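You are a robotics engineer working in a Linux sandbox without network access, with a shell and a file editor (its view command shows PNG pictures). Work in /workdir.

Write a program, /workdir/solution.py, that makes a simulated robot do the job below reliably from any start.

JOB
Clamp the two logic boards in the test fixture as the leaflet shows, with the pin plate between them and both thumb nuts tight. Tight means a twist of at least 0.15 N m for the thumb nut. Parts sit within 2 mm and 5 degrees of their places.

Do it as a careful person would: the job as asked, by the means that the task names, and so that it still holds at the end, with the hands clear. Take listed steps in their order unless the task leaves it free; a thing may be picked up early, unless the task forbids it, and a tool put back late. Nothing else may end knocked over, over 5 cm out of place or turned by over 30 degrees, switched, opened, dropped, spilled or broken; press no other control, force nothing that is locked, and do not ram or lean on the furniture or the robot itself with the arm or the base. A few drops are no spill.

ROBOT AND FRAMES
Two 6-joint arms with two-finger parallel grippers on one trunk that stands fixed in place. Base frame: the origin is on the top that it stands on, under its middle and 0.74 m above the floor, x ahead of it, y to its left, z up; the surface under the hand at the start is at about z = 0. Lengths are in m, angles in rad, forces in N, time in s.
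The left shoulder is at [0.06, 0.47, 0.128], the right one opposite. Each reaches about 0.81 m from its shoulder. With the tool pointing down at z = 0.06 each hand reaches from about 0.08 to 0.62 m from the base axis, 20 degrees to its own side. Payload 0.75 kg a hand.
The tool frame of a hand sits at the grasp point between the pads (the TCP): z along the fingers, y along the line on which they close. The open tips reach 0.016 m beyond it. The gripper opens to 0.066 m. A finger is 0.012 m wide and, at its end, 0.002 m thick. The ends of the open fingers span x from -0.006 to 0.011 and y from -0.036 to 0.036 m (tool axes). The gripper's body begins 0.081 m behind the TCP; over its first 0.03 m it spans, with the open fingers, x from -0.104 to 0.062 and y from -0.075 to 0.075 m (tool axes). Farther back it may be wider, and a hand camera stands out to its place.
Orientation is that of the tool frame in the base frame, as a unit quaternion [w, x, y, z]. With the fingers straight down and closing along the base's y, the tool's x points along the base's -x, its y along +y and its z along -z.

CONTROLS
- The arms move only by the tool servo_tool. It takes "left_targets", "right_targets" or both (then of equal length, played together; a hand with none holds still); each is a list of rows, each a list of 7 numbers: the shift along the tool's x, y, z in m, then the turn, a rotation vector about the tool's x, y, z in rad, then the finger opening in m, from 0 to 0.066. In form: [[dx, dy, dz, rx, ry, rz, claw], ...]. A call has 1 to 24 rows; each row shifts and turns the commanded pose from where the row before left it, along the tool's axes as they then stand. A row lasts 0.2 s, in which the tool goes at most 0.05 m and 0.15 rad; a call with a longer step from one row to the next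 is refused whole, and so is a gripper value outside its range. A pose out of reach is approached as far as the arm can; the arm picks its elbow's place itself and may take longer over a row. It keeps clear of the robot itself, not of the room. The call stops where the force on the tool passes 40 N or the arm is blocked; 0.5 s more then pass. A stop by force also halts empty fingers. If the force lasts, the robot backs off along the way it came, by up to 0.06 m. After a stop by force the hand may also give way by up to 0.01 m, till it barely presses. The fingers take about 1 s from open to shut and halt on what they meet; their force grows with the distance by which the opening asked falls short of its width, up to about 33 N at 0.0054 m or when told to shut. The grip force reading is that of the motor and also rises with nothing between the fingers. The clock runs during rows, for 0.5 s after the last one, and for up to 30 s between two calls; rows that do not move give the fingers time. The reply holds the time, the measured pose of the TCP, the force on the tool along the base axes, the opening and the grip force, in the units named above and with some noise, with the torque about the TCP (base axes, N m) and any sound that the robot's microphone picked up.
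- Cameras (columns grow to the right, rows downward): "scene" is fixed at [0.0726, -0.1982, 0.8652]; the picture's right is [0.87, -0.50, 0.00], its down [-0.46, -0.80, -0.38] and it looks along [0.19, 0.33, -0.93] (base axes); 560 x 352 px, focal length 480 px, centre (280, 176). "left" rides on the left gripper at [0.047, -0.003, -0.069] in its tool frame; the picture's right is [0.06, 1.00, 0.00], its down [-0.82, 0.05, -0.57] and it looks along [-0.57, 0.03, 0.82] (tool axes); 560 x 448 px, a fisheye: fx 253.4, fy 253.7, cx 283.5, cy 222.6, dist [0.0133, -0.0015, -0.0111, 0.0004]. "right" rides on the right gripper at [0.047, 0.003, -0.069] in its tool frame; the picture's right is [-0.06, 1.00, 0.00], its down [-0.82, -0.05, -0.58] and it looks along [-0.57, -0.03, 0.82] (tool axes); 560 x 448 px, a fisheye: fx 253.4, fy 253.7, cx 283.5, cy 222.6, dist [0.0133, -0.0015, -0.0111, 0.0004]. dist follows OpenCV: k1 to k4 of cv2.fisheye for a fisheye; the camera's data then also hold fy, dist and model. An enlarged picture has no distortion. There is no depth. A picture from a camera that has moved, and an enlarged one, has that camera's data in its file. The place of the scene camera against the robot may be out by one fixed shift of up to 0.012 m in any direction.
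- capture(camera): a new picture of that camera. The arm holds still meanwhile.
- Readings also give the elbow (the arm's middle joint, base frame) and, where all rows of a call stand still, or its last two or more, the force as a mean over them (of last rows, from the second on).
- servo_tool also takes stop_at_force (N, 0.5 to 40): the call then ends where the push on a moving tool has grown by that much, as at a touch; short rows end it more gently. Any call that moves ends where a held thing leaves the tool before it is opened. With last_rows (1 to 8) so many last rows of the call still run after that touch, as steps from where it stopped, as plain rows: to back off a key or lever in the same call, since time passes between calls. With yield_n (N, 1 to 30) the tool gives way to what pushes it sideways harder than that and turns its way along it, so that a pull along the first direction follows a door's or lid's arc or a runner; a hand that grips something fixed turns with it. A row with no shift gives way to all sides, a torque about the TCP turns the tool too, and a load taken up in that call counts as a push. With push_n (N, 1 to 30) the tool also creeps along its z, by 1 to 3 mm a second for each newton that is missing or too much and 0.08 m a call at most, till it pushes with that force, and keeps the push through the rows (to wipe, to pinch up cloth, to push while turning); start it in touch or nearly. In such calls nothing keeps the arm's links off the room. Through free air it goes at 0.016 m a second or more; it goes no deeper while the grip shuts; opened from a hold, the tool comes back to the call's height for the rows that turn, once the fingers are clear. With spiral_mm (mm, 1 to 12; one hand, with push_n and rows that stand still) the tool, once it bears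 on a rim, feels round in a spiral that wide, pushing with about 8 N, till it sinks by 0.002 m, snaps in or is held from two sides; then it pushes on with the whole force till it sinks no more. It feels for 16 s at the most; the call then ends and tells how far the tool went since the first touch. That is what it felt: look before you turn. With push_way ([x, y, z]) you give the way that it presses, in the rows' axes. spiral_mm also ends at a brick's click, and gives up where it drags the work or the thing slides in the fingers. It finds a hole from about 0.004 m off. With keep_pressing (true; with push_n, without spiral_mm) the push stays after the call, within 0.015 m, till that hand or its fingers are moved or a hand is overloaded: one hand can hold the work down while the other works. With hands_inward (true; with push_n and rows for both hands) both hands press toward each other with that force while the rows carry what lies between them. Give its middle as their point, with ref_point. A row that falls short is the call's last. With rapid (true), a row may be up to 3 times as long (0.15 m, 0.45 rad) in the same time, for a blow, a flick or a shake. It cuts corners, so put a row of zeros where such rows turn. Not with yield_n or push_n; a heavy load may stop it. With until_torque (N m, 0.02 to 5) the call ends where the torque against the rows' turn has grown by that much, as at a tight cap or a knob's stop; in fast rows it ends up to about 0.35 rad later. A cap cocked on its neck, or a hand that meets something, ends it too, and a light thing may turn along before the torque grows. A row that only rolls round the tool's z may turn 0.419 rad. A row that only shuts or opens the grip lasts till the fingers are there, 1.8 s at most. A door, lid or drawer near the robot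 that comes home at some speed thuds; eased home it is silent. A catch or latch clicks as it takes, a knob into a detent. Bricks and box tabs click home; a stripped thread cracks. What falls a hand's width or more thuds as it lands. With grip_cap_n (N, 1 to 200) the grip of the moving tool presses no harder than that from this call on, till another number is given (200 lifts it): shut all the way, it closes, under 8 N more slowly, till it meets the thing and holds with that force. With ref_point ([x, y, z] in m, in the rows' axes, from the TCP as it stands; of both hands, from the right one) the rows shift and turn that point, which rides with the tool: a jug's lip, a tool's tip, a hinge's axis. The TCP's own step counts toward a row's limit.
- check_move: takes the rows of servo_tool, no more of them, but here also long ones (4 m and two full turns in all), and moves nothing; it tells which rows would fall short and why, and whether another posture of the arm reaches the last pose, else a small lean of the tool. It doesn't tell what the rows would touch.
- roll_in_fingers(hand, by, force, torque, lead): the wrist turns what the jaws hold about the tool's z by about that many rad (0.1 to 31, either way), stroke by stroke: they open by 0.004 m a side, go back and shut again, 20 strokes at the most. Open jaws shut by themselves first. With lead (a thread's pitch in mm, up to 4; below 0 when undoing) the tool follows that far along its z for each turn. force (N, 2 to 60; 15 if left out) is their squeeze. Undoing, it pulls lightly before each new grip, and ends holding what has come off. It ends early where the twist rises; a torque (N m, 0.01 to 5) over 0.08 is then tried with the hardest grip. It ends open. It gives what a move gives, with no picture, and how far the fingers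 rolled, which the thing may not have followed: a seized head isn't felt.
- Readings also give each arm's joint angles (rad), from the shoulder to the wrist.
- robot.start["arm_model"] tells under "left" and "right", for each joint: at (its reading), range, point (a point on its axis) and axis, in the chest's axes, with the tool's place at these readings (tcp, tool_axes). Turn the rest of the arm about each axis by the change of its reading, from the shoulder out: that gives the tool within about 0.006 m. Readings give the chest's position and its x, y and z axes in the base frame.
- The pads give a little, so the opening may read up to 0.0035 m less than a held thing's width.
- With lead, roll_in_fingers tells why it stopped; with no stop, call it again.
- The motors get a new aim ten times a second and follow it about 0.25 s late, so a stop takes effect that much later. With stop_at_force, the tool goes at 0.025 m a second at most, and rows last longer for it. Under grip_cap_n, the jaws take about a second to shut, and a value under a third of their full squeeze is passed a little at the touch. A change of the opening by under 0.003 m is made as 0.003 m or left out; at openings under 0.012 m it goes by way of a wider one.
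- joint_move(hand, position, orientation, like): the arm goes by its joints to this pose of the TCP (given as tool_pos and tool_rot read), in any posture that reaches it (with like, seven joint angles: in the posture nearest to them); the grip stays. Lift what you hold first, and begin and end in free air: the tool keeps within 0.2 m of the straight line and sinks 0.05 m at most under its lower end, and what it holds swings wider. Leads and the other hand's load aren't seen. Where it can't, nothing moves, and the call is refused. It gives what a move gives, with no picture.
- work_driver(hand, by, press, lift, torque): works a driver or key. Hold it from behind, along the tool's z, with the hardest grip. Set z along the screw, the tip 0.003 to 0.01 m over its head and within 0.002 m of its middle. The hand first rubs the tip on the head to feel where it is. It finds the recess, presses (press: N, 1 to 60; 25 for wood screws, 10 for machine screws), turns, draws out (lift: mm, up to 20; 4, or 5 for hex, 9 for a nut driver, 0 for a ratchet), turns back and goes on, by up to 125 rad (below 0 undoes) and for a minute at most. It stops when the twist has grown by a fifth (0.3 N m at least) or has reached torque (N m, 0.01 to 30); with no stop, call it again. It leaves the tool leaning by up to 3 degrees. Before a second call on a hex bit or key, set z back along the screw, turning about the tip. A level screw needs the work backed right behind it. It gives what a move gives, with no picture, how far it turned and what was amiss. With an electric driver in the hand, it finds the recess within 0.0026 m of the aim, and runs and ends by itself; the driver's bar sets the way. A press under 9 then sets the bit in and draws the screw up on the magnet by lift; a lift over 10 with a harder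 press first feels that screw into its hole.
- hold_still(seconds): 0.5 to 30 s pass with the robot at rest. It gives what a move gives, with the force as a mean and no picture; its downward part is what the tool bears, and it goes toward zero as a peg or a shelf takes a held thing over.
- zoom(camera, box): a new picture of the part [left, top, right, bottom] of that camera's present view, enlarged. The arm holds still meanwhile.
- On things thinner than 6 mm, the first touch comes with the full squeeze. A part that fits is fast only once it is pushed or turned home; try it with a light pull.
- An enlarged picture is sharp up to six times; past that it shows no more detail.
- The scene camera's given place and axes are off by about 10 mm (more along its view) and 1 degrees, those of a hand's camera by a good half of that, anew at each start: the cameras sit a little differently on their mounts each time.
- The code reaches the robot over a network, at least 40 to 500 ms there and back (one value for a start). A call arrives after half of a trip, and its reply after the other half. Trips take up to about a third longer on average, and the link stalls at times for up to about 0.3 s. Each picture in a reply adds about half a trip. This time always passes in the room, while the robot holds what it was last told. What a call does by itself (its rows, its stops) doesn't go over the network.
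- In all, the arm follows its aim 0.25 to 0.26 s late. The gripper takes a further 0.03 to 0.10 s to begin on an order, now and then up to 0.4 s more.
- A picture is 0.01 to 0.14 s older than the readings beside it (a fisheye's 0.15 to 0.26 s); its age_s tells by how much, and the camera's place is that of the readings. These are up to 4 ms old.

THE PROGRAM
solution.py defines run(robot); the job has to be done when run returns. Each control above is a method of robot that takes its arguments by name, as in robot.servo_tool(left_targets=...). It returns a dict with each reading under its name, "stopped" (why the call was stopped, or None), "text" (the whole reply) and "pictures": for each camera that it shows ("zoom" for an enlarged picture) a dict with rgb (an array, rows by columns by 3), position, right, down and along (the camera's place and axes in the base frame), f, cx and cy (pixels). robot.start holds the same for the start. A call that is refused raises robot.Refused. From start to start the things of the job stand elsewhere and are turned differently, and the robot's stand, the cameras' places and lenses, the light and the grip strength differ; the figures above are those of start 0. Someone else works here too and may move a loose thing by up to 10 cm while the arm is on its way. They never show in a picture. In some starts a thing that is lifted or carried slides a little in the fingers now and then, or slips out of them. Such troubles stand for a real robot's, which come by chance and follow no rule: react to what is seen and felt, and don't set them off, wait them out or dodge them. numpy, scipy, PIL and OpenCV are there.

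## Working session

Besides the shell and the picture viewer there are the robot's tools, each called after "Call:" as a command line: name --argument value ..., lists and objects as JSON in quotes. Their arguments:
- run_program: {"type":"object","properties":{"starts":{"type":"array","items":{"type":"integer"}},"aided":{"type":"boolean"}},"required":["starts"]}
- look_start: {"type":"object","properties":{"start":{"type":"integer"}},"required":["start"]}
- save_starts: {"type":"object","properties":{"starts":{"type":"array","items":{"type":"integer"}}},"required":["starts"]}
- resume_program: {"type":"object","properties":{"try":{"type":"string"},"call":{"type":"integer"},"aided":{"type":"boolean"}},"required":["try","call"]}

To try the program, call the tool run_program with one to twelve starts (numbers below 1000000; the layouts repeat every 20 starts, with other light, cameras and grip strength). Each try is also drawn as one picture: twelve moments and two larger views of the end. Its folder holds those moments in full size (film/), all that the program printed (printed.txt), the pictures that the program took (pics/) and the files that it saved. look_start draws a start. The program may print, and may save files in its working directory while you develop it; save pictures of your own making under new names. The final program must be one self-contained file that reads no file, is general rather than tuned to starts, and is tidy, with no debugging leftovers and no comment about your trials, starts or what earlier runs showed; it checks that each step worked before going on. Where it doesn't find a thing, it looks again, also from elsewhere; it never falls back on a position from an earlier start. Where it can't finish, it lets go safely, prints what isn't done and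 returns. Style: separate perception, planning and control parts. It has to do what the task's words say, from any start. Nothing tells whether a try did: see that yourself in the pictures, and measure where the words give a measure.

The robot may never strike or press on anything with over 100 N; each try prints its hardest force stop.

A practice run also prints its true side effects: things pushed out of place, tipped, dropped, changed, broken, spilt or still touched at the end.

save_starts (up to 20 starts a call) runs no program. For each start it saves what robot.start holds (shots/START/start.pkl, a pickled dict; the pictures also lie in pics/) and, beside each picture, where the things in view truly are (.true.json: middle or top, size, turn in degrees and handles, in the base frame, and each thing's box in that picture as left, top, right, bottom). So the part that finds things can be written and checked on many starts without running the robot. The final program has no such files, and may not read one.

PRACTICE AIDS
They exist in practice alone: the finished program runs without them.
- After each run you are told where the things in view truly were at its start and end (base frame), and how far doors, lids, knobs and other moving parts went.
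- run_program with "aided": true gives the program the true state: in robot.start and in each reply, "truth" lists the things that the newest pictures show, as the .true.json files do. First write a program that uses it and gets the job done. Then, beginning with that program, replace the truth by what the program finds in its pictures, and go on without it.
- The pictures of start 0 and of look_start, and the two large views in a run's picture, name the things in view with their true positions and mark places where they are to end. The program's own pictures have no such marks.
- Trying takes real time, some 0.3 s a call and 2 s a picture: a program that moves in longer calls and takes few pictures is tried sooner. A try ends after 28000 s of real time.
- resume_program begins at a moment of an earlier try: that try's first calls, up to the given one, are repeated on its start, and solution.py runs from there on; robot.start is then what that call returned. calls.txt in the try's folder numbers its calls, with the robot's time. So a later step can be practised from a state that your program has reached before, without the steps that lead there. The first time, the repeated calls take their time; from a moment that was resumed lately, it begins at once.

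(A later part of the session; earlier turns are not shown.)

Call:
run_program --starts '[81001,82003,83006,84007,85009,86012,87013,88014,89015,90017,91002,92010]'

```text
start 81001: the program ran to its end; ended at 831 s after 555 calls; force stops 0; side effects: none; picture: runs/057_start81001/film.png
truly, at the start (base frame, m): green logic board middle [0.185, 0.125, 0.016], turned -104.0 degrees; pin plate middle [0.172, -0.17, 0.017], turned -69.0 degrees; blue logic board middle [0.272, -0.175, 0.016], turned -12.0 degrees; pressure bar middle [0.27, 0.145, 0.018], turned -81.0 degrees; thumb nut middle [0.287, 0.01, 0.014], turned 124.0 degrees; thumb nut middle [0.3, -0.06, 0.014], turned 90.0 degrees; test fixture leaflet middle [0.477, -0.108, 0.133], turned -93.0 degrees; test fixture middle [0.205, -0.025, 0.035], turned -90.0 degrees; grey job board middle [0.23, -0.025, 0.007], turned -90.0 degrees; pen middle [0.556, -0.45, 0.075], turned 29.0 degrees; pen pot middle [0.581, -0.435, 0.049], turned -90.0 degrees; pen middle [0.579, -0.463, 0.075], turned 91.0 degrees
truly, at the end (base frame, m): green logic board middle [0.205, -0.025, 0.036], turned -90.0 degrees; pin plate middle [0.205, -0.026, 0.041], turned -90.0 degrees; blue logic board middle [0.205, -0.026, 0.045], turned -90.0 degrees; pressure bar middle [0.205, -0.026, 0.051], turned -90.0 degrees; thumb nut middle [0.205, 0.027, 0.063], turned -31.0 degrees; thumb nut middle [0.205, -0.077, 0.063], turned -160.0 degrees; pencil middle [0.553, -0.419, 0.089], turned -29.0 degrees; test fixture leaflet middle [0.477, -0.108, 0.133], turned -93.0 degrees; marker pen middle [0.583, -0.418, 0.072], turned 17.0 degrees; tissue box middle [0.55, 0.505, 0.085], turned -82.0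 degrees; pen middle [0.605, -0.421, 0.075], turned -152.0 degrees; pencil middle [0.608, -0.45, 0.089], turned 150.0 degrees; pen pot middle [0.581, -0.435, 0.049], turned -90.0 degrees; duct tape middle [0.55, -0.56, 0.024], turned -90.0 degrees; test fixture middle [0.205, -0.025, 0.035], turned -90.0 degrees; grey job board middle [0.23, -0.025, 0.007], turned -90.0 degrees
Done: the boards are clamped and both thumb nuts are tight.

start 82003: the program ran to its end; ended at 720 s after 557 calls; force stops 0; side effects: none; picture: runs/057_start82003/film.png
truly, at the start (base frame, m): green logic board middle [0.185, 0.125, 0.016], turned -104.0 degrees; pin plate middle [0.172, -0.17, 0.017], turned -69.0 degrees; blue logic board middle [0.272, -0.175, 0.016], turned -12.0 degrees; pressure bar middle [0.27, 0.145, 0.018], turned -81.0 degrees; thumb nut middle [0.31, -0.006, 0.014], turned 53.0 degrees; thumb nut middle [0.3, -0.06, 0.014], turned 90.0 degrees; test fixture leaflet middle [0.494, 0.008, 0.133], turned -84.0 degrees; grey job board middle [0.23, -0.025, 0.007], turned -90.0 degrees; test fixture middle [0.205, -0.025, 0.035], turned -90.0 degrees; pencil middle [0.553, -0.419, 0.089], turned -29.0 degrees; pen middle [0.556, -0.45, 0.075], turned 29.0 degrees; marker pen middle [0.583, -0.418, 0.072], turned 17.0 degrees; pen middle [0.605, -0.421, 0.075], turned -152.0 degrees; pen middle [0.58, -0.462, 0.075], turned 91.0 degrees; pen pot middle [0.581, -0.434, 0.049], turned -90.0 degrees; pencil middle [0.608, -0.45, 0.089], turned 150.0 degrees
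truly, at the end (base frame, m): green logic board middle [0.205, -0.024, 0.036], turned -90.0 degrees; pin plate middle [0.205, -0.024, 0.041], turned -90.0 degrees; blue logic board middle [0.205, -0.024, 0.045], turned -90.0 degrees; pressure bar middle [0.205, -0.024, 0.051], turned -90.0 degrees; thumb nut middle [0.205, 0.028, 0.063], turned -88.0 degrees; thumb nut middle [0.205, -0.076, 0.063], turned -165.0 degrees; pencil middle [0.553, -0.419, 0.089], turned -29.0 degrees; pen middle [0.556, -0.45, 0.075], turned 29.0 degrees; marker pen middle [0.583, -0.418, 0.072], turned 17.0 degrees; pen middle [0.605, -0.421, 0.075], turned -152.0 degrees; tissue box middle [0.55, 0.505, 0.085], turned -82.0 degrees; pencil middle [0.608, -0.45, 0.089], turned 150.0 degrees; pen pot middle [0.581, -0.434, 0.049], turned -90.0 degrees; duct tape middle [0.55, -0.56, 0.024], turned -90.0 degrees; test fixture leaflet middle [0.494, 0.008, 0.133], turned -84.0 degrees; test fixture middle [0.205, -0.024, 0.035], turned -90.0 degrees
Done: the boards are clamped and both thumb nuts are tight.

start 83006: the program ran to its end; ended at 763 s after 542 calls; force stops 0; side effects: none; picture: runs/057_start83006/film.png
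truly, at the start (base frame, m): green logic board middle [0.185, 0.125, 0.016], turned -104.0 degrees; pin plate middle [0.172, -0.17, 0.017], turned -69.0 degrees; blue logic board middle [0.272, -0.175, 0.016], turned -12.0 degrees; pressure bar middle [0.27, 0.145, 0.018], turned -81.0 degrees; thumb nut middle [0.313, 0.024, 0.014], turned -45.0 degrees; thumb nut middle [0.3, -0.06, 0.014], turned 90.0 degrees; test fixture leaflet middle [0.495, 0.056, 0.133], turned -85.0 degrees; test fixture middle [0.205, -0.025, 0.035], turned -90.0 degrees; grey job board middle [0.23, -0.025, 0.007], turned -90.0 degrees; pencil middle [0.553, -0.419, 0.089], turned -29.0 degrees; pen middle [0.556, -0.45, 0.075], turned 29.0 degrees; marker pen middle [0.583, -0.418, 0.072], turned 17.0 degrees; pen pot middle [0.581, -0.434, 0.049], turned -90.0 degrees; pen middle [0.58, -0.462, 0.075], turned 91.0 degrees; pencil middle [0.608, -0.45, 0.089], turned 150.0 degrees
truly, at the end (base frame, m): green logic board middle [0.204, -0.025, 0.036], turned -90.0 degrees; pin plate middle [0.204, -0.026, 0.041], turned -90.0 degrees; blue logic board middle [0.205, -0.026, 0.045], turned -90.0 degrees; pressure bar middle [0.205, -0.026, 0.051], turned -90.0 degrees; thumb nut middle [0.205, 0.026, 0.063], turned 163.0 degrees; thumb nut middle [0.204, -0.078, 0.063], turned 134.0 degrees; pencil middle [0.553, -0.419, 0.089], turned -29.0 degrees; marker pen middle [0.583, -0.418, 0.072], turned 17.0 degrees; pen middle [0.605, -0.421, 0.075], turned -152.0 degrees; tissue box middle [0.55, 0.505, 0.085], turned -82.0 degrees; pen pot middle [0.581, -0.434, 0.049], turned -90.0 degrees; test fixture leaflet middle [0.495, 0.056, 0.133], turned -85.0 degrees; duct tape middle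 [0.55, -0.56, 0.024], turned -90.0 degrees; test fixture middle [0.205, -0.026, 0.035], turned -90.0 degrees; grey job board middle [0.23, -0.026, 0.007], turned -90.0 degrees
Done: the boards are clamped and both thumb nuts are tight.

start 84007: the program ran to its end; ended at 827 s after 566 calls; force stops 0; side effects: none; picture: runs/057_start84007/film.png
truly, at the start (base frame, m): green logic board middle [0.185, 0.125, 0.016], turned -104.0 degrees; pin plate middle [0.172, -0.17, 0.017], turned -69.0 degrees; blue logic board middle [0.272, -0.175, 0.016], turned -12.0 degrees; pressure bar middle [0.27, 0.145, 0.018], turned -81.0 degrees; thumb nut middle [0.302, -0.009, 0.014], turned -120.0 degrees; thumb nut middle [0.315, -0.07, 0.014], turned 28.0 degrees; test fixture leaflet middle [0.476, 0.039, 0.133], turned -93.0 degrees; pencil middle [0.553, -0.419, 0.089], turned -29.0 degrees; test fixture middle [0.205, -0.025, 0.035], turned -90.0 degrees; grey job board middle [0.23, -0.025, 0.007], turned -90.0 degrees; pen middle [0.556, -0.45, 0.075], turned 29.0 degrees; marker pen middle [0.583, -0.418, 0.072], turned 17.0 degrees; pen middle [0.605, -0.421, 0.075], turned -152.0 degrees; pen pot middle [0.581, -0.435, 0.049], turned -90.0 degrees; duct tape middle [0.55, -0.56, 0.024], turned -90.0 degrees
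truly, at the end (base frame, m): green logic board middle [0.204, -0.025, 0.036], turned -90.0 degrees; pin plate middle [0.204, -0.026, 0.041], turned -90.0 degrees; blue logic board middle [0.204, -0.026, 0.045], turned -90.0 degrees; pressure bar middle [0.204, -0.026, 0.051], turned -90.0 degrees; thumb nut middle [0.204, -0.078, 0.063], turned -42.0 degrees; thumb nut middle [0.204, 0.026, 0.063], turned 77.0 degrees; pencil middle [0.553, -0.419, 0.089], turned -29.0 degrees; pen middle [0.556, -0.45, 0.075], turned 29.0 degrees; marker pen middle [0.583, -0.418, 0.072], turned 17.0 degrees; pen middle [0.579, -0.463, 0.075], turned 91.0 degrees; pen middle [0.605, -0.421, 0.075], turned -152.0 degrees; tissue box middle [0.55, 0.505, 0.085], turned -82.0 degrees; pencil middle [0.608, -0.45, 0.089], turned 150.0 degrees; pen pot middle [0.581, -0.435, 0.049], turned -90.0 degrees; test fixture leaflet middle [0.476, 0.039, 0.133], turned -93.0 degrees; duct tape middle [0.55, -0.56, 0.024], turned -90.0 degrees
Done: the boards are clamped and both thumb nuts are tight.

start 85009: the program ran to its end; ended at 721 s after 586 calls; force stops 0; side effects: none; picture: runs/057_start85009/film.png
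truly, at the start (base frame, m): green logic board middle [0.235, 0.125, 0.016], turned -104.0 degrees; pin plate middle [0.222, -0.17, 0.017], turned -69.0 degrees; blue logic board middle [0.322, -0.175, 0.016], turned -12.0 degrees; pressure bar middle [0.32, 0.145, 0.018], turned -81.0 degrees; thumb nut middle [0.35, 0.01, 0.014], turned 90.0 degrees; thumb nut middle [0.35, -0.06, 0.014], turned 90.0 degrees; test fixture middle [0.255, -0.025, 0.035], turned -90.0 degrees; test fixture leaflet middle [0.535, -0.087, 0.133], turned -88.0 degrees; grey job board middle [0.28, -0.025, 0.007], turned -90.0 degrees; pencil middle [0.603, -0.419, 0.089], turned -29.0 degrees; pen middle [0.606, -0.45, 0.075], turned 29.0 degrees; marker pen middle [0.633, -0.418, 0.072], turned 17.0 degrees
truly, at the end (base frame, m): pin plate middle [0.255, -0.026, 0.041], turned -90.0 degrees; blue logic board middle [0.255, -0.026, 0.045], turned -90.0 degrees; pressure bar middle [0.255, -0.025, 0.051], turned -90.0 degrees; thumb nut middle [0.255, 0.027, 0.063], turned -40.0 degrees; thumb nut middle [0.255, -0.077, 0.063], turned -134.0 degrees; pencil middle [0.603, -0.419, 0.089], turned -29.0 degrees; test fixture leaflet middle [0.535, -0.087, 0.133], turned -88.0 degrees; marker pen middle [0.633, -0.418, 0.072], turned 17.0 degrees; tissue box middle [0.6, 0.505, 0.085], turned -82.0 degrees; pen middle [0.655, -0.421, 0.075], turned -152.0 degrees; pen pot middle [0.631, -0.435, 0.049], turned -90.0 degrees; pencil middle [0.658, -0.45, 0.089], turned 150.0 degrees; test fixture middle [0.255, -0.025, 0.035], turned -90.0 degrees; grey job board middle [0.28, -0.025, 0.007], turned -90.0 degrees; duct tape middle [0.6, -0.56, 0.024], turned -90.0 degrees
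green logic board: the left arm stopped in row 7 (left hand): the held thing left the tool; the commanded pose is now the measured one
thumb nut: lost sight of the thumb nut
thumb nut: the right arm stopped in row 7 (right hand): the held thing left the tool; the commanded pose is now the measured one
Done: the boards are clamped and both thumb nuts are tight.

start 86012: the program ran to its end; ended at 752 s after 617 calls; force stops 0; side effects: none; picture: runs/057_start86012/film.png
truly, at the start (base frame, m): green logic board middle [0.185, 0.125, 0.016], turned -104.0 degrees; pin plate middle [0.172, -0.17, 0.017], turned -69.0 degrees; blue logic board middle [0.272, -0.175, 0.016], turned -12.0 degrees; pressure bar middle [0.27, 0.145, 0.018], turned -81.0 degrees; thumb nut middle [0.29, 0.021, 0.014], turned -92.0 degrees; thumb nut middle [0.3, -0.06, 0.014], turned 90.0 degrees; test fixture leaflet middle [0.483, -0.114, 0.133], turned -87.0 degrees; test fixture middle [0.205, -0.025, 0.035], turned -90.0 degrees; grey job board middle [0.23, -0.025, 0.007], turned -90.0 degrees; pencil middle [0.553, -0.419, 0.089], turned -29.0 degrees; marker pen middle [0.583, -0.418, 0.072], turned 17.0 degrees; pen middle [0.556, -0.45, 0.075], turned 29.0 degrees; pen middle [0.605, -0.421, 0.075], turned -152.0 degrees; pen pot middle [0.581, -0.435, 0.049], turned -90.0 degrees; pen middle [0.579, -0.463, 0.075], turned 91.0 degrees; pencil middle [0.608, -0.45, 0.089], turned 150.0 degrees
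truly, at the end (base frame, m): green logic board middle [0.204, -0.024, 0.036], turned -90.0 degrees; pin plate middle [0.205, -0.024, 0.041], turned -90.0 degrees; blue logic board middle [0.205, -0.024, 0.045], turned -90.0 degrees; pressure bar middle [0.204, -0.024, 0.051], turned -90.0 degrees; thumb nut middle [0.205, 0.028, 0.063], turned 43.0 degrees; thumb nut middle [0.205, -0.076, 0.063], turned 140.0 degrees; test fixture leaflet middle [0.483, -0.114, 0.133], turned -87.0 degrees; marker pen middle [0.583, -0.418, 0.072], turned 17.0 degrees; tissue box middle [0.55, 0.505, 0.085], turned -82.0 degrees; pen middle [0.605, -0.421, 0.075], turned -152.0 degrees; pen pot middle [0.581, -0.435, 0.049], turned -90.0 degrees; duct tape middle [0.55, -0.56, 0.024], turned -90.0 degrees; test fixture middle [0.205, -0.024, 0.035], turned -90.0 degrees; grey job board middle [0.23, -0.024, 0.007], turned -90.0 degrees
Done: the boards are clamped and both thumb nuts are tight.

start 87013: the program ran to its end; ended at 745 s after 642 calls; force stops 0; side effects: none; picture: runs/057_start87013/film.png
truly, at the start (base frame, m): green logic board middle [0.185, 0.175, 0.016], turned -104.0 degrees; pin plate middle [0.172, -0.12, 0.017], turned -69.0 degrees; blue logic board middle [0.272, -0.125, 0.016], turned -12.0 degrees; pressure bar middle [0.27, 0.195, 0.018], turned -81.0 degrees; thumb nut middle [0.3, 0.06, 0.014], turned 90.0 degrees; thumb nut middle [0.316, 0.001, 0.014], turned -115.0 degrees; test fixture leaflet middle [0.486, 0.057, 0.133], turned -94.0 degrees; grey job board middle [0.23, 0.025, 0.007], turned -90.0 degrees; test fixture middle [0.205, 0.025, 0.035], turned -90.0 degrees; pencil middle [0.553, -0.369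, 0.089], turned -29.0 degrees; marker pen middle [0.583, -0.368, 0.072], turned 17.0 degrees; tissue box middle [0.55, 0.555, 0.085], turned -82.0 degrees; pen middle [0.556, -0.4, 0.075], turned 29.0 degrees; pen pot middle [0.581, -0.385, 0.049], turned -90.0 degrees; pen middle [0.579, -0.413, 0.075], turned 91.0 degrees
truly, at the end (base frame, m): pin plate middle [0.204, 0.025, 0.041], turned -89.0 degrees; blue logic board middle [0.204, 0.025, 0.045], turned -89.0 degrees; pressure bar middle [0.204, 0.026, 0.051], turned -89.0 degrees; thumb nut middle [0.203, 0.078, 0.063], turned -61.0 degrees; thumb nut middle [0.205, -0.026, 0.063], turned -89.0 degrees; pencil middle [0.553, -0.369, 0.089], turned -29.0 degrees; pen middle [0.556, -0.4, 0.075], turned 29.0 degrees; marker pen middle [0.583, -0.368, 0.072], turned 17.0 degrees; pen middle [0.579, -0.413, 0.075], turned 91.0 degrees; pen middle [0.605, -0.371, 0.075], turned -152.0 degrees; pencil middle [0.608, -0.4, 0.089], turned 150.0 degrees; pen pot middle [0.581, -0.385, 0.049], turned -90.0 degrees; test fixture leaflet middle [0.486, 0.057, 0.133], turned -94.0 degrees; duct tape middle [0.55, -0.51, 0.024], turned -90.0 degrees; tissue box middle [0.55, 0.555, 0.085], turned -82.0 degrees; test fixture middle [0.204, 0.026, 0.035], turned -89.0 degrees
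pressure bar: the left arm stopped in row 6 (left hand): the held thing left the tool; the commanded pose is now the measured one
pressure bar: the left arm stopped in row 10 (left hand): the held thing left the tool; the commanded pose is now the measured one
pressure bar: there was no room for the fingers
Done: the boards are clamped and both thumb nuts are tight.

start 88014: the program ran to its end; ended at 697 s after 572 calls; force stops 0; side effects: none; picture: runs/057_start88014/film.png
truly, at the start (base frame, m): green logic board middle [0.285, 0.175, 0.016], turned -104.0 degrees; pin plate middle [0.272, -0.12, 0.017], turned -69.0 degrees; blue logic board middle [0.372, -0.125, 0.016], turned -12.0 degrees; pressure bar middle [0.37, 0.195, 0.018], turned -81.0 degrees; thumb nut middle [0.388, 0.051, 0.014], turned 22.0 degrees; thumb nut middle [0.4, -0.01, 0.014], turned 90.0 degrees; test fixture middle [0.305, 0.025, 0.035], turned -90.0 degrees; grey job board middle [0.33, 0.025, 0.007], turned -90.0 degrees; test fixture leaflet middle [0.6, -0.025, 0.133], turned -87.0 degrees
truly, at the end (base frame, m): green logic board middle [0.303, 0.025, 0.036], turned -91.0 degrees; pin plate middle [0.304, 0.024, 0.041], turned -91.0 degrees; blue logic board middle [0.304, 0.024, 0.045], turned -91.0 degrees; pressure bar middle [0.304, 0.025, 0.051], turned -91.0 degrees; thumb nut middle [0.305, 0.076, 0.063], turned -165.0 degrees; thumb nut middle [0.303, -0.028, 0.063], turned -167.0 degrees; pencil middle [0.653, -0.369, 0.089], turned -29.0 degrees; pen middle [0.656, -0.4, 0.075], turned 29.0 degrees; test fixture middle [0.304, 0.024, 0.035], turned -91.0 degrees; pen middle [0.68, -0.412, 0.075], turned 91.0 degrees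; marker pen middle [0.683, -0.368, 0.072], turned 17.0 degrees; grey job board middle [0.33, 0.025, 0.007], turned -90.0 degrees; pen pot middle [0.681, -0.384, 0.049], turned -90.0 degrees; pen middle [0.705, -0.371, 0.075], turned -152.0 degrees; pencil middle [0.708, -0.4, 0.089], turned 150.0 degrees; duct tape middle [0.65, -0.51, 0.024], turned -90.0 degrees
Done: the boards are clamped and both thumb nuts are tight.

start 89015: the program ran to its end; ended at 766 s after 597 calls; force stops 0; side effects: none; picture: runs/057_start89015/film.png
truly, at the start (base frame, m): green logic board middle [0.185, 0.225, 0.016], turned -104.0 degrees; pin plate middle [0.172, -0.07, 0.017], turned -69.0 degrees; blue logic board middle [0.272, -0.075, 0.016], turned -12.0 degrees; pressure bar middle [0.27, 0.245, 0.018], turned -81.0 degrees; thumb nut middle [0.3, 0.11, 0.014], turned 90.0 degrees; thumb nut middle [0.286, 0.017, 0.014], turned -123.0 degrees; test fixture leaflet middle [0.492, 0.048, 0.133], turned -96.0 degrees; test fixture middle [0.205, 0.075, 0.035], turned -90.0 degrees; grey job board middle [0.23, 0.075, 0.007], turned -90.0 degrees
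truly, at the end (base frame, m): pin plate middle [0.205, 0.074, 0.041], turned -90.0 degrees; blue logic board middle [0.205, 0.074, 0.045], turned -90.0 degrees; pressure bar middle [0.205, 0.074, 0.051], turned -90.0 degrees; thumb nut middle [0.205, 0.126, 0.063], turned -86.0 degrees; thumb nut middle [0.205, 0.022, 0.063], turned -54.0 degrees; pencil middle [0.553, -0.319, 0.089], turned -29.0 degrees; pen middle [0.556, -0.35, 0.075], turned 29.0 degrees; pen middle [0.58, -0.362, 0.075], turned 91.0 degrees; marker pen middle [0.583, -0.318, 0.072], turned 17.0 degrees; pencil middle [0.608, -0.35, 0.089], turned 150.0 degrees; pen middle [0.605, -0.321, 0.075], turned -152.0 degrees; pen pot middle [0.581, -0.334, 0.049], turned -90.0 degrees; duct tape middle [0.55, -0.46, 0.024], turned -90.0 degrees; test fixture leaflet middle [0.492, 0.048, 0.133], turned -96.0 degrees; test fixture middle [0.205, 0.074, 0.035], turned -90.0 degrees; grey job board middle [0.23, 0.075, 0.007], turned -90.0 degrees
pressure bar: the left arm stopped in row 6 (left hand): the held thing left the tool; the commanded pose is now the measured one
thumb nut: lost sight of the thumb nut
thumb nut: it sits badly in the fingers
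thumb nut: the left arm stopped in row 1 (left hand): the held thing left the tool; the commanded pose is now the measured one
Done: the boards are clamped and both thumb nuts are tight.

start 90017: the program ran to its end; ended at 869 s after 561 calls; force stops 0; side effects: none; picture: runs/057_start90017/film.png
truly, at the start (base frame, m): green logic board middle [0.235, 0.175, 0.016], turned -104.0 degrees; pin plate middle [0.222, -0.12, 0.017], turned -69.0 degrees; blue logic board middle [0.322, -0.125, 0.016], turned -12.0 degrees; pressure bar middle [0.32, 0.195, 0.018], turned -81.0 degrees; thumb nut middle [0.35, 0.06, 0.014], turned 90.0 degrees; thumb nut middle [0.337, -0.025, 0.014], turned 129.0 degrees; test fixture middle [0.255, 0.025, 0.035], turned -90.0 degrees; grey job board middle [0.28, 0.025, 0.007], turned -90.0 degrees; test fixture leaflet middle [0.543, -0.014, 0.133], turned -84.0 degrees; pencil middle [0.603, -0.369, 0.089], turned -29.0 degrees; marker pen middle [0.633, -0.368, 0.072], turned 17.0 degrees; pen middle [0.655, -0.371, 0.075], turned -152.0 degrees; pen pot middle [0.631, -0.384, 0.049], turned -90.0 degrees
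truly, at the end (base frame, m): green logic board middle [0.253, 0.027, 0.036], turned -91.0 degrees; pin plate middle [0.253, 0.026, 0.041], turned -91.0 degrees; blue logic board middle [0.253, 0.026, 0.045], turned -91.0 degrees; pressure bar middle [0.253, 0.027, 0.051], turned -91.0 degrees; thumb nut middle [0.254, 0.078, 0.063], turned -128.0 degrees; thumb nut middle [0.253, -0.026, 0.063], turned -166.0 degrees; pencil middle [0.603, -0.369, 0.089], turned -29.0 degrees; pen middle [0.606, -0.4, 0.075], turned 29.0 degrees; marker pen middle [0.633, -0.368, 0.072], turned 17.0 degrees; pencil middle [0.658, -0.4, 0.089], turned 150.0 degrees; pen pot middle [0.631, -0.384, 0.049], turned -90.0 degrees; duct tape middle [0.6, -0.51, 0.024], turned -90.0 degrees; test fixture middle [0.254, 0.026, 0.035], turned -91.0 degrees; tissue box middle [0.6, 0.555, 0.085], turned -82.0 degrees; grey job board middle [0.28, 0.026, 0.007], turned -90.0 degrees; test fixture leaflet middle [0.543, -0.014, 0.133], turned -84.0 degrees
Done: the boards are clamped and both thumb nuts are tight.

start 91002: the program ran to its end; ended at 711 s after 551 calls; force stops 0; side effects: none; picture: runs/057_start91002/film.png
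truly, at the start (base frame, m): green logic board middle [0.135, 0.125, 0.016], turned -104.0 degrees; pin plate middle [0.122, -0.17, 0.017], turned -69.0 degrees; blue logic board middle [0.222, -0.175, 0.016], turned -12.0 degrees; pressure bar middle [0.22, 0.145, 0.018], turned -81.0 degrees; thumb nut middle [0.256, -0.006, 0.014], turned 159.0 degrees; thumb nut middle [0.25, -0.06, 0.014], turned 90.0 degrees; test fixture leaflet middle [0.44, -0.031, 0.133], turned -92.0 degrees; pencil middle [0.503, -0.419, 0.089], turned -29.0 degrees; grey job board middle [0.18, -0.025, 0.007], turned -90.0 degrees; test fixture middle [0.155, -0.025, 0.035], turned -90.0 degrees; marker pen middle [0.533, -0.418, 0.072], turned 17.0 degrees; pen middle [0.506, -0.45, 0.075], turned 29.0 degrees; pen pot middle [0.531, -0.435, 0.049], turned -90.0 degrees; pen middle [0.529, -0.463, 0.075], turned 91.0 degrees; pencil middle [0.558, -0.45, 0.089], turned 150.0 degrees; duct tape middle [0.5, -0.56, 0.024], turned -90.0 degrees
truly, at the end (base frame, m): green logic board middle [0.154, -0.023, 0.036], turned -90.0 degrees; pin plate middle [0.155, -0.024, 0.041], turned -90.0 degrees; blue logic board middle [0.155, -0.024, 0.045], turned -90.0 degrees; pressure bar middle [0.155, -0.024, 0.051], turned -90.0 degrees; thumb nut middle [0.155, 0.029, 0.063], turned 4.0 degrees; thumb nut middle [0.154, -0.075, 0.063], turned 138.0 degrees; pencil middle [0.503, -0.419, 0.089], turned -29.0 degrees; marker pen middle [0.533, -0.418, 0.072], turned 17.0 degrees; pen middle [0.555, -0.421, 0.075], turned -152.0 degrees; pencil middle [0.558, -0.45, 0.089], turned 150.0 degrees; tissue box middle [0.5, 0.505, 0.085], turned -82.0 degrees; pen pot middle [0.531, -0.435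, 0.049], turned -90.0 degrees; test fixture leaflet middle [0.44, -0.031, 0.133], turned -92.0 degrees; duct tape middle [0.5, -0.56, 0.024], turned -90.0 degrees; grey job board middle [0.18, -0.024, 0.007], turned -90.0 degrees; test fixture middle [0.155, -0.023, 0.035], turned -90.0 degrees
Done: the boards are clamped and both thumb nuts are tight.

start 92010: the program ran to its end; ended at 691 s after 576 calls; force stops 0; side effects: none; picture: runs/057_start92010/film.png
truly, at the start (base frame, m): green logic board middle [0.135, 0.125, 0.016], turned -104.0 degrees; pin plate middle [0.122, -0.17, 0.017], turned -69.0 degrees; blue logic board middle [0.222, -0.175, 0.016], turned -12.0 degrees; pressure bar middle [0.22, 0.145, 0.018], turned -81.0 degrees; thumb nut middle [0.25, 0.01, 0.014], turned 90.0 degrees; thumb nut middle [0.246, -0.078, 0.014], turned -125.0 degrees; test fixture leaflet middle [0.438, -0.018, 0.133], turned -86.0 degrees; grey job board middle [0.18, -0.025, 0.007], turned -90.0 degrees; test fixture middle [0.155, -0.025, 0.035], turned -90.0 degrees; pencil middle [0.503, -0.419, 0.089], turned -29.0 degrees; marker pen middle [0.533, -0.418, 0.072], turned 17.0 degrees; pen pot middle [0.531, -0.435, 0.049], turned -90.0 degrees; pen middle [0.529, -0.463, 0.075], turned 91.0 degrees; pencil middle [0.558, -0.45, 0.089], turned 150.0 degrees; tissue box middle [0.5, 0.505, 0.085], turned -82.0 degrees
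truly, at the end (base frame, m): green logic board middle [0.155, -0.026, 0.036], turned -90.0 degrees; pin plate middle [0.155, -0.026, 0.041], turned -90.0 degrees; blue logic board middle [0.155, -0.026, 0.045], turned -90.0 degrees; pressure bar middle [0.155, -0.026, 0.051], turned -90.0 degrees; thumb nut middle [0.155, 0.027, 0.063], turned -145.0 degrees; thumb nut middle [0.155, -0.077, 0.063], turned -77.0 degrees; marker pen middle [0.533, -0.418, 0.072], turned 17.0 degrees; pen middle [0.555, -0.421, 0.075], turned -152.0 degrees; tissue box middle [0.5, 0.505, 0.085], turned -82.0 degrees; pen pot middle [0.531, -0.435, 0.049], turned -90.0 degrees; duct tape middle [0.5, -0.56, 0.024], turned -90.0 degrees; test fixture leaflet middle [0.438, -0.018, 0.133], turned -86.0 degrees; grey job board middle [0.18, -0.025, 0.007], turned -90.0 degrees; test fixture middle [0.155, -0.025, 0.035], turned -90.0 degrees
thumb nut: the right arm stopped in row 3 (right hand): the held thing left the tool; the commanded pose is now the measured one
Done: the boards are clamped and both thumb nuts are tight.
```

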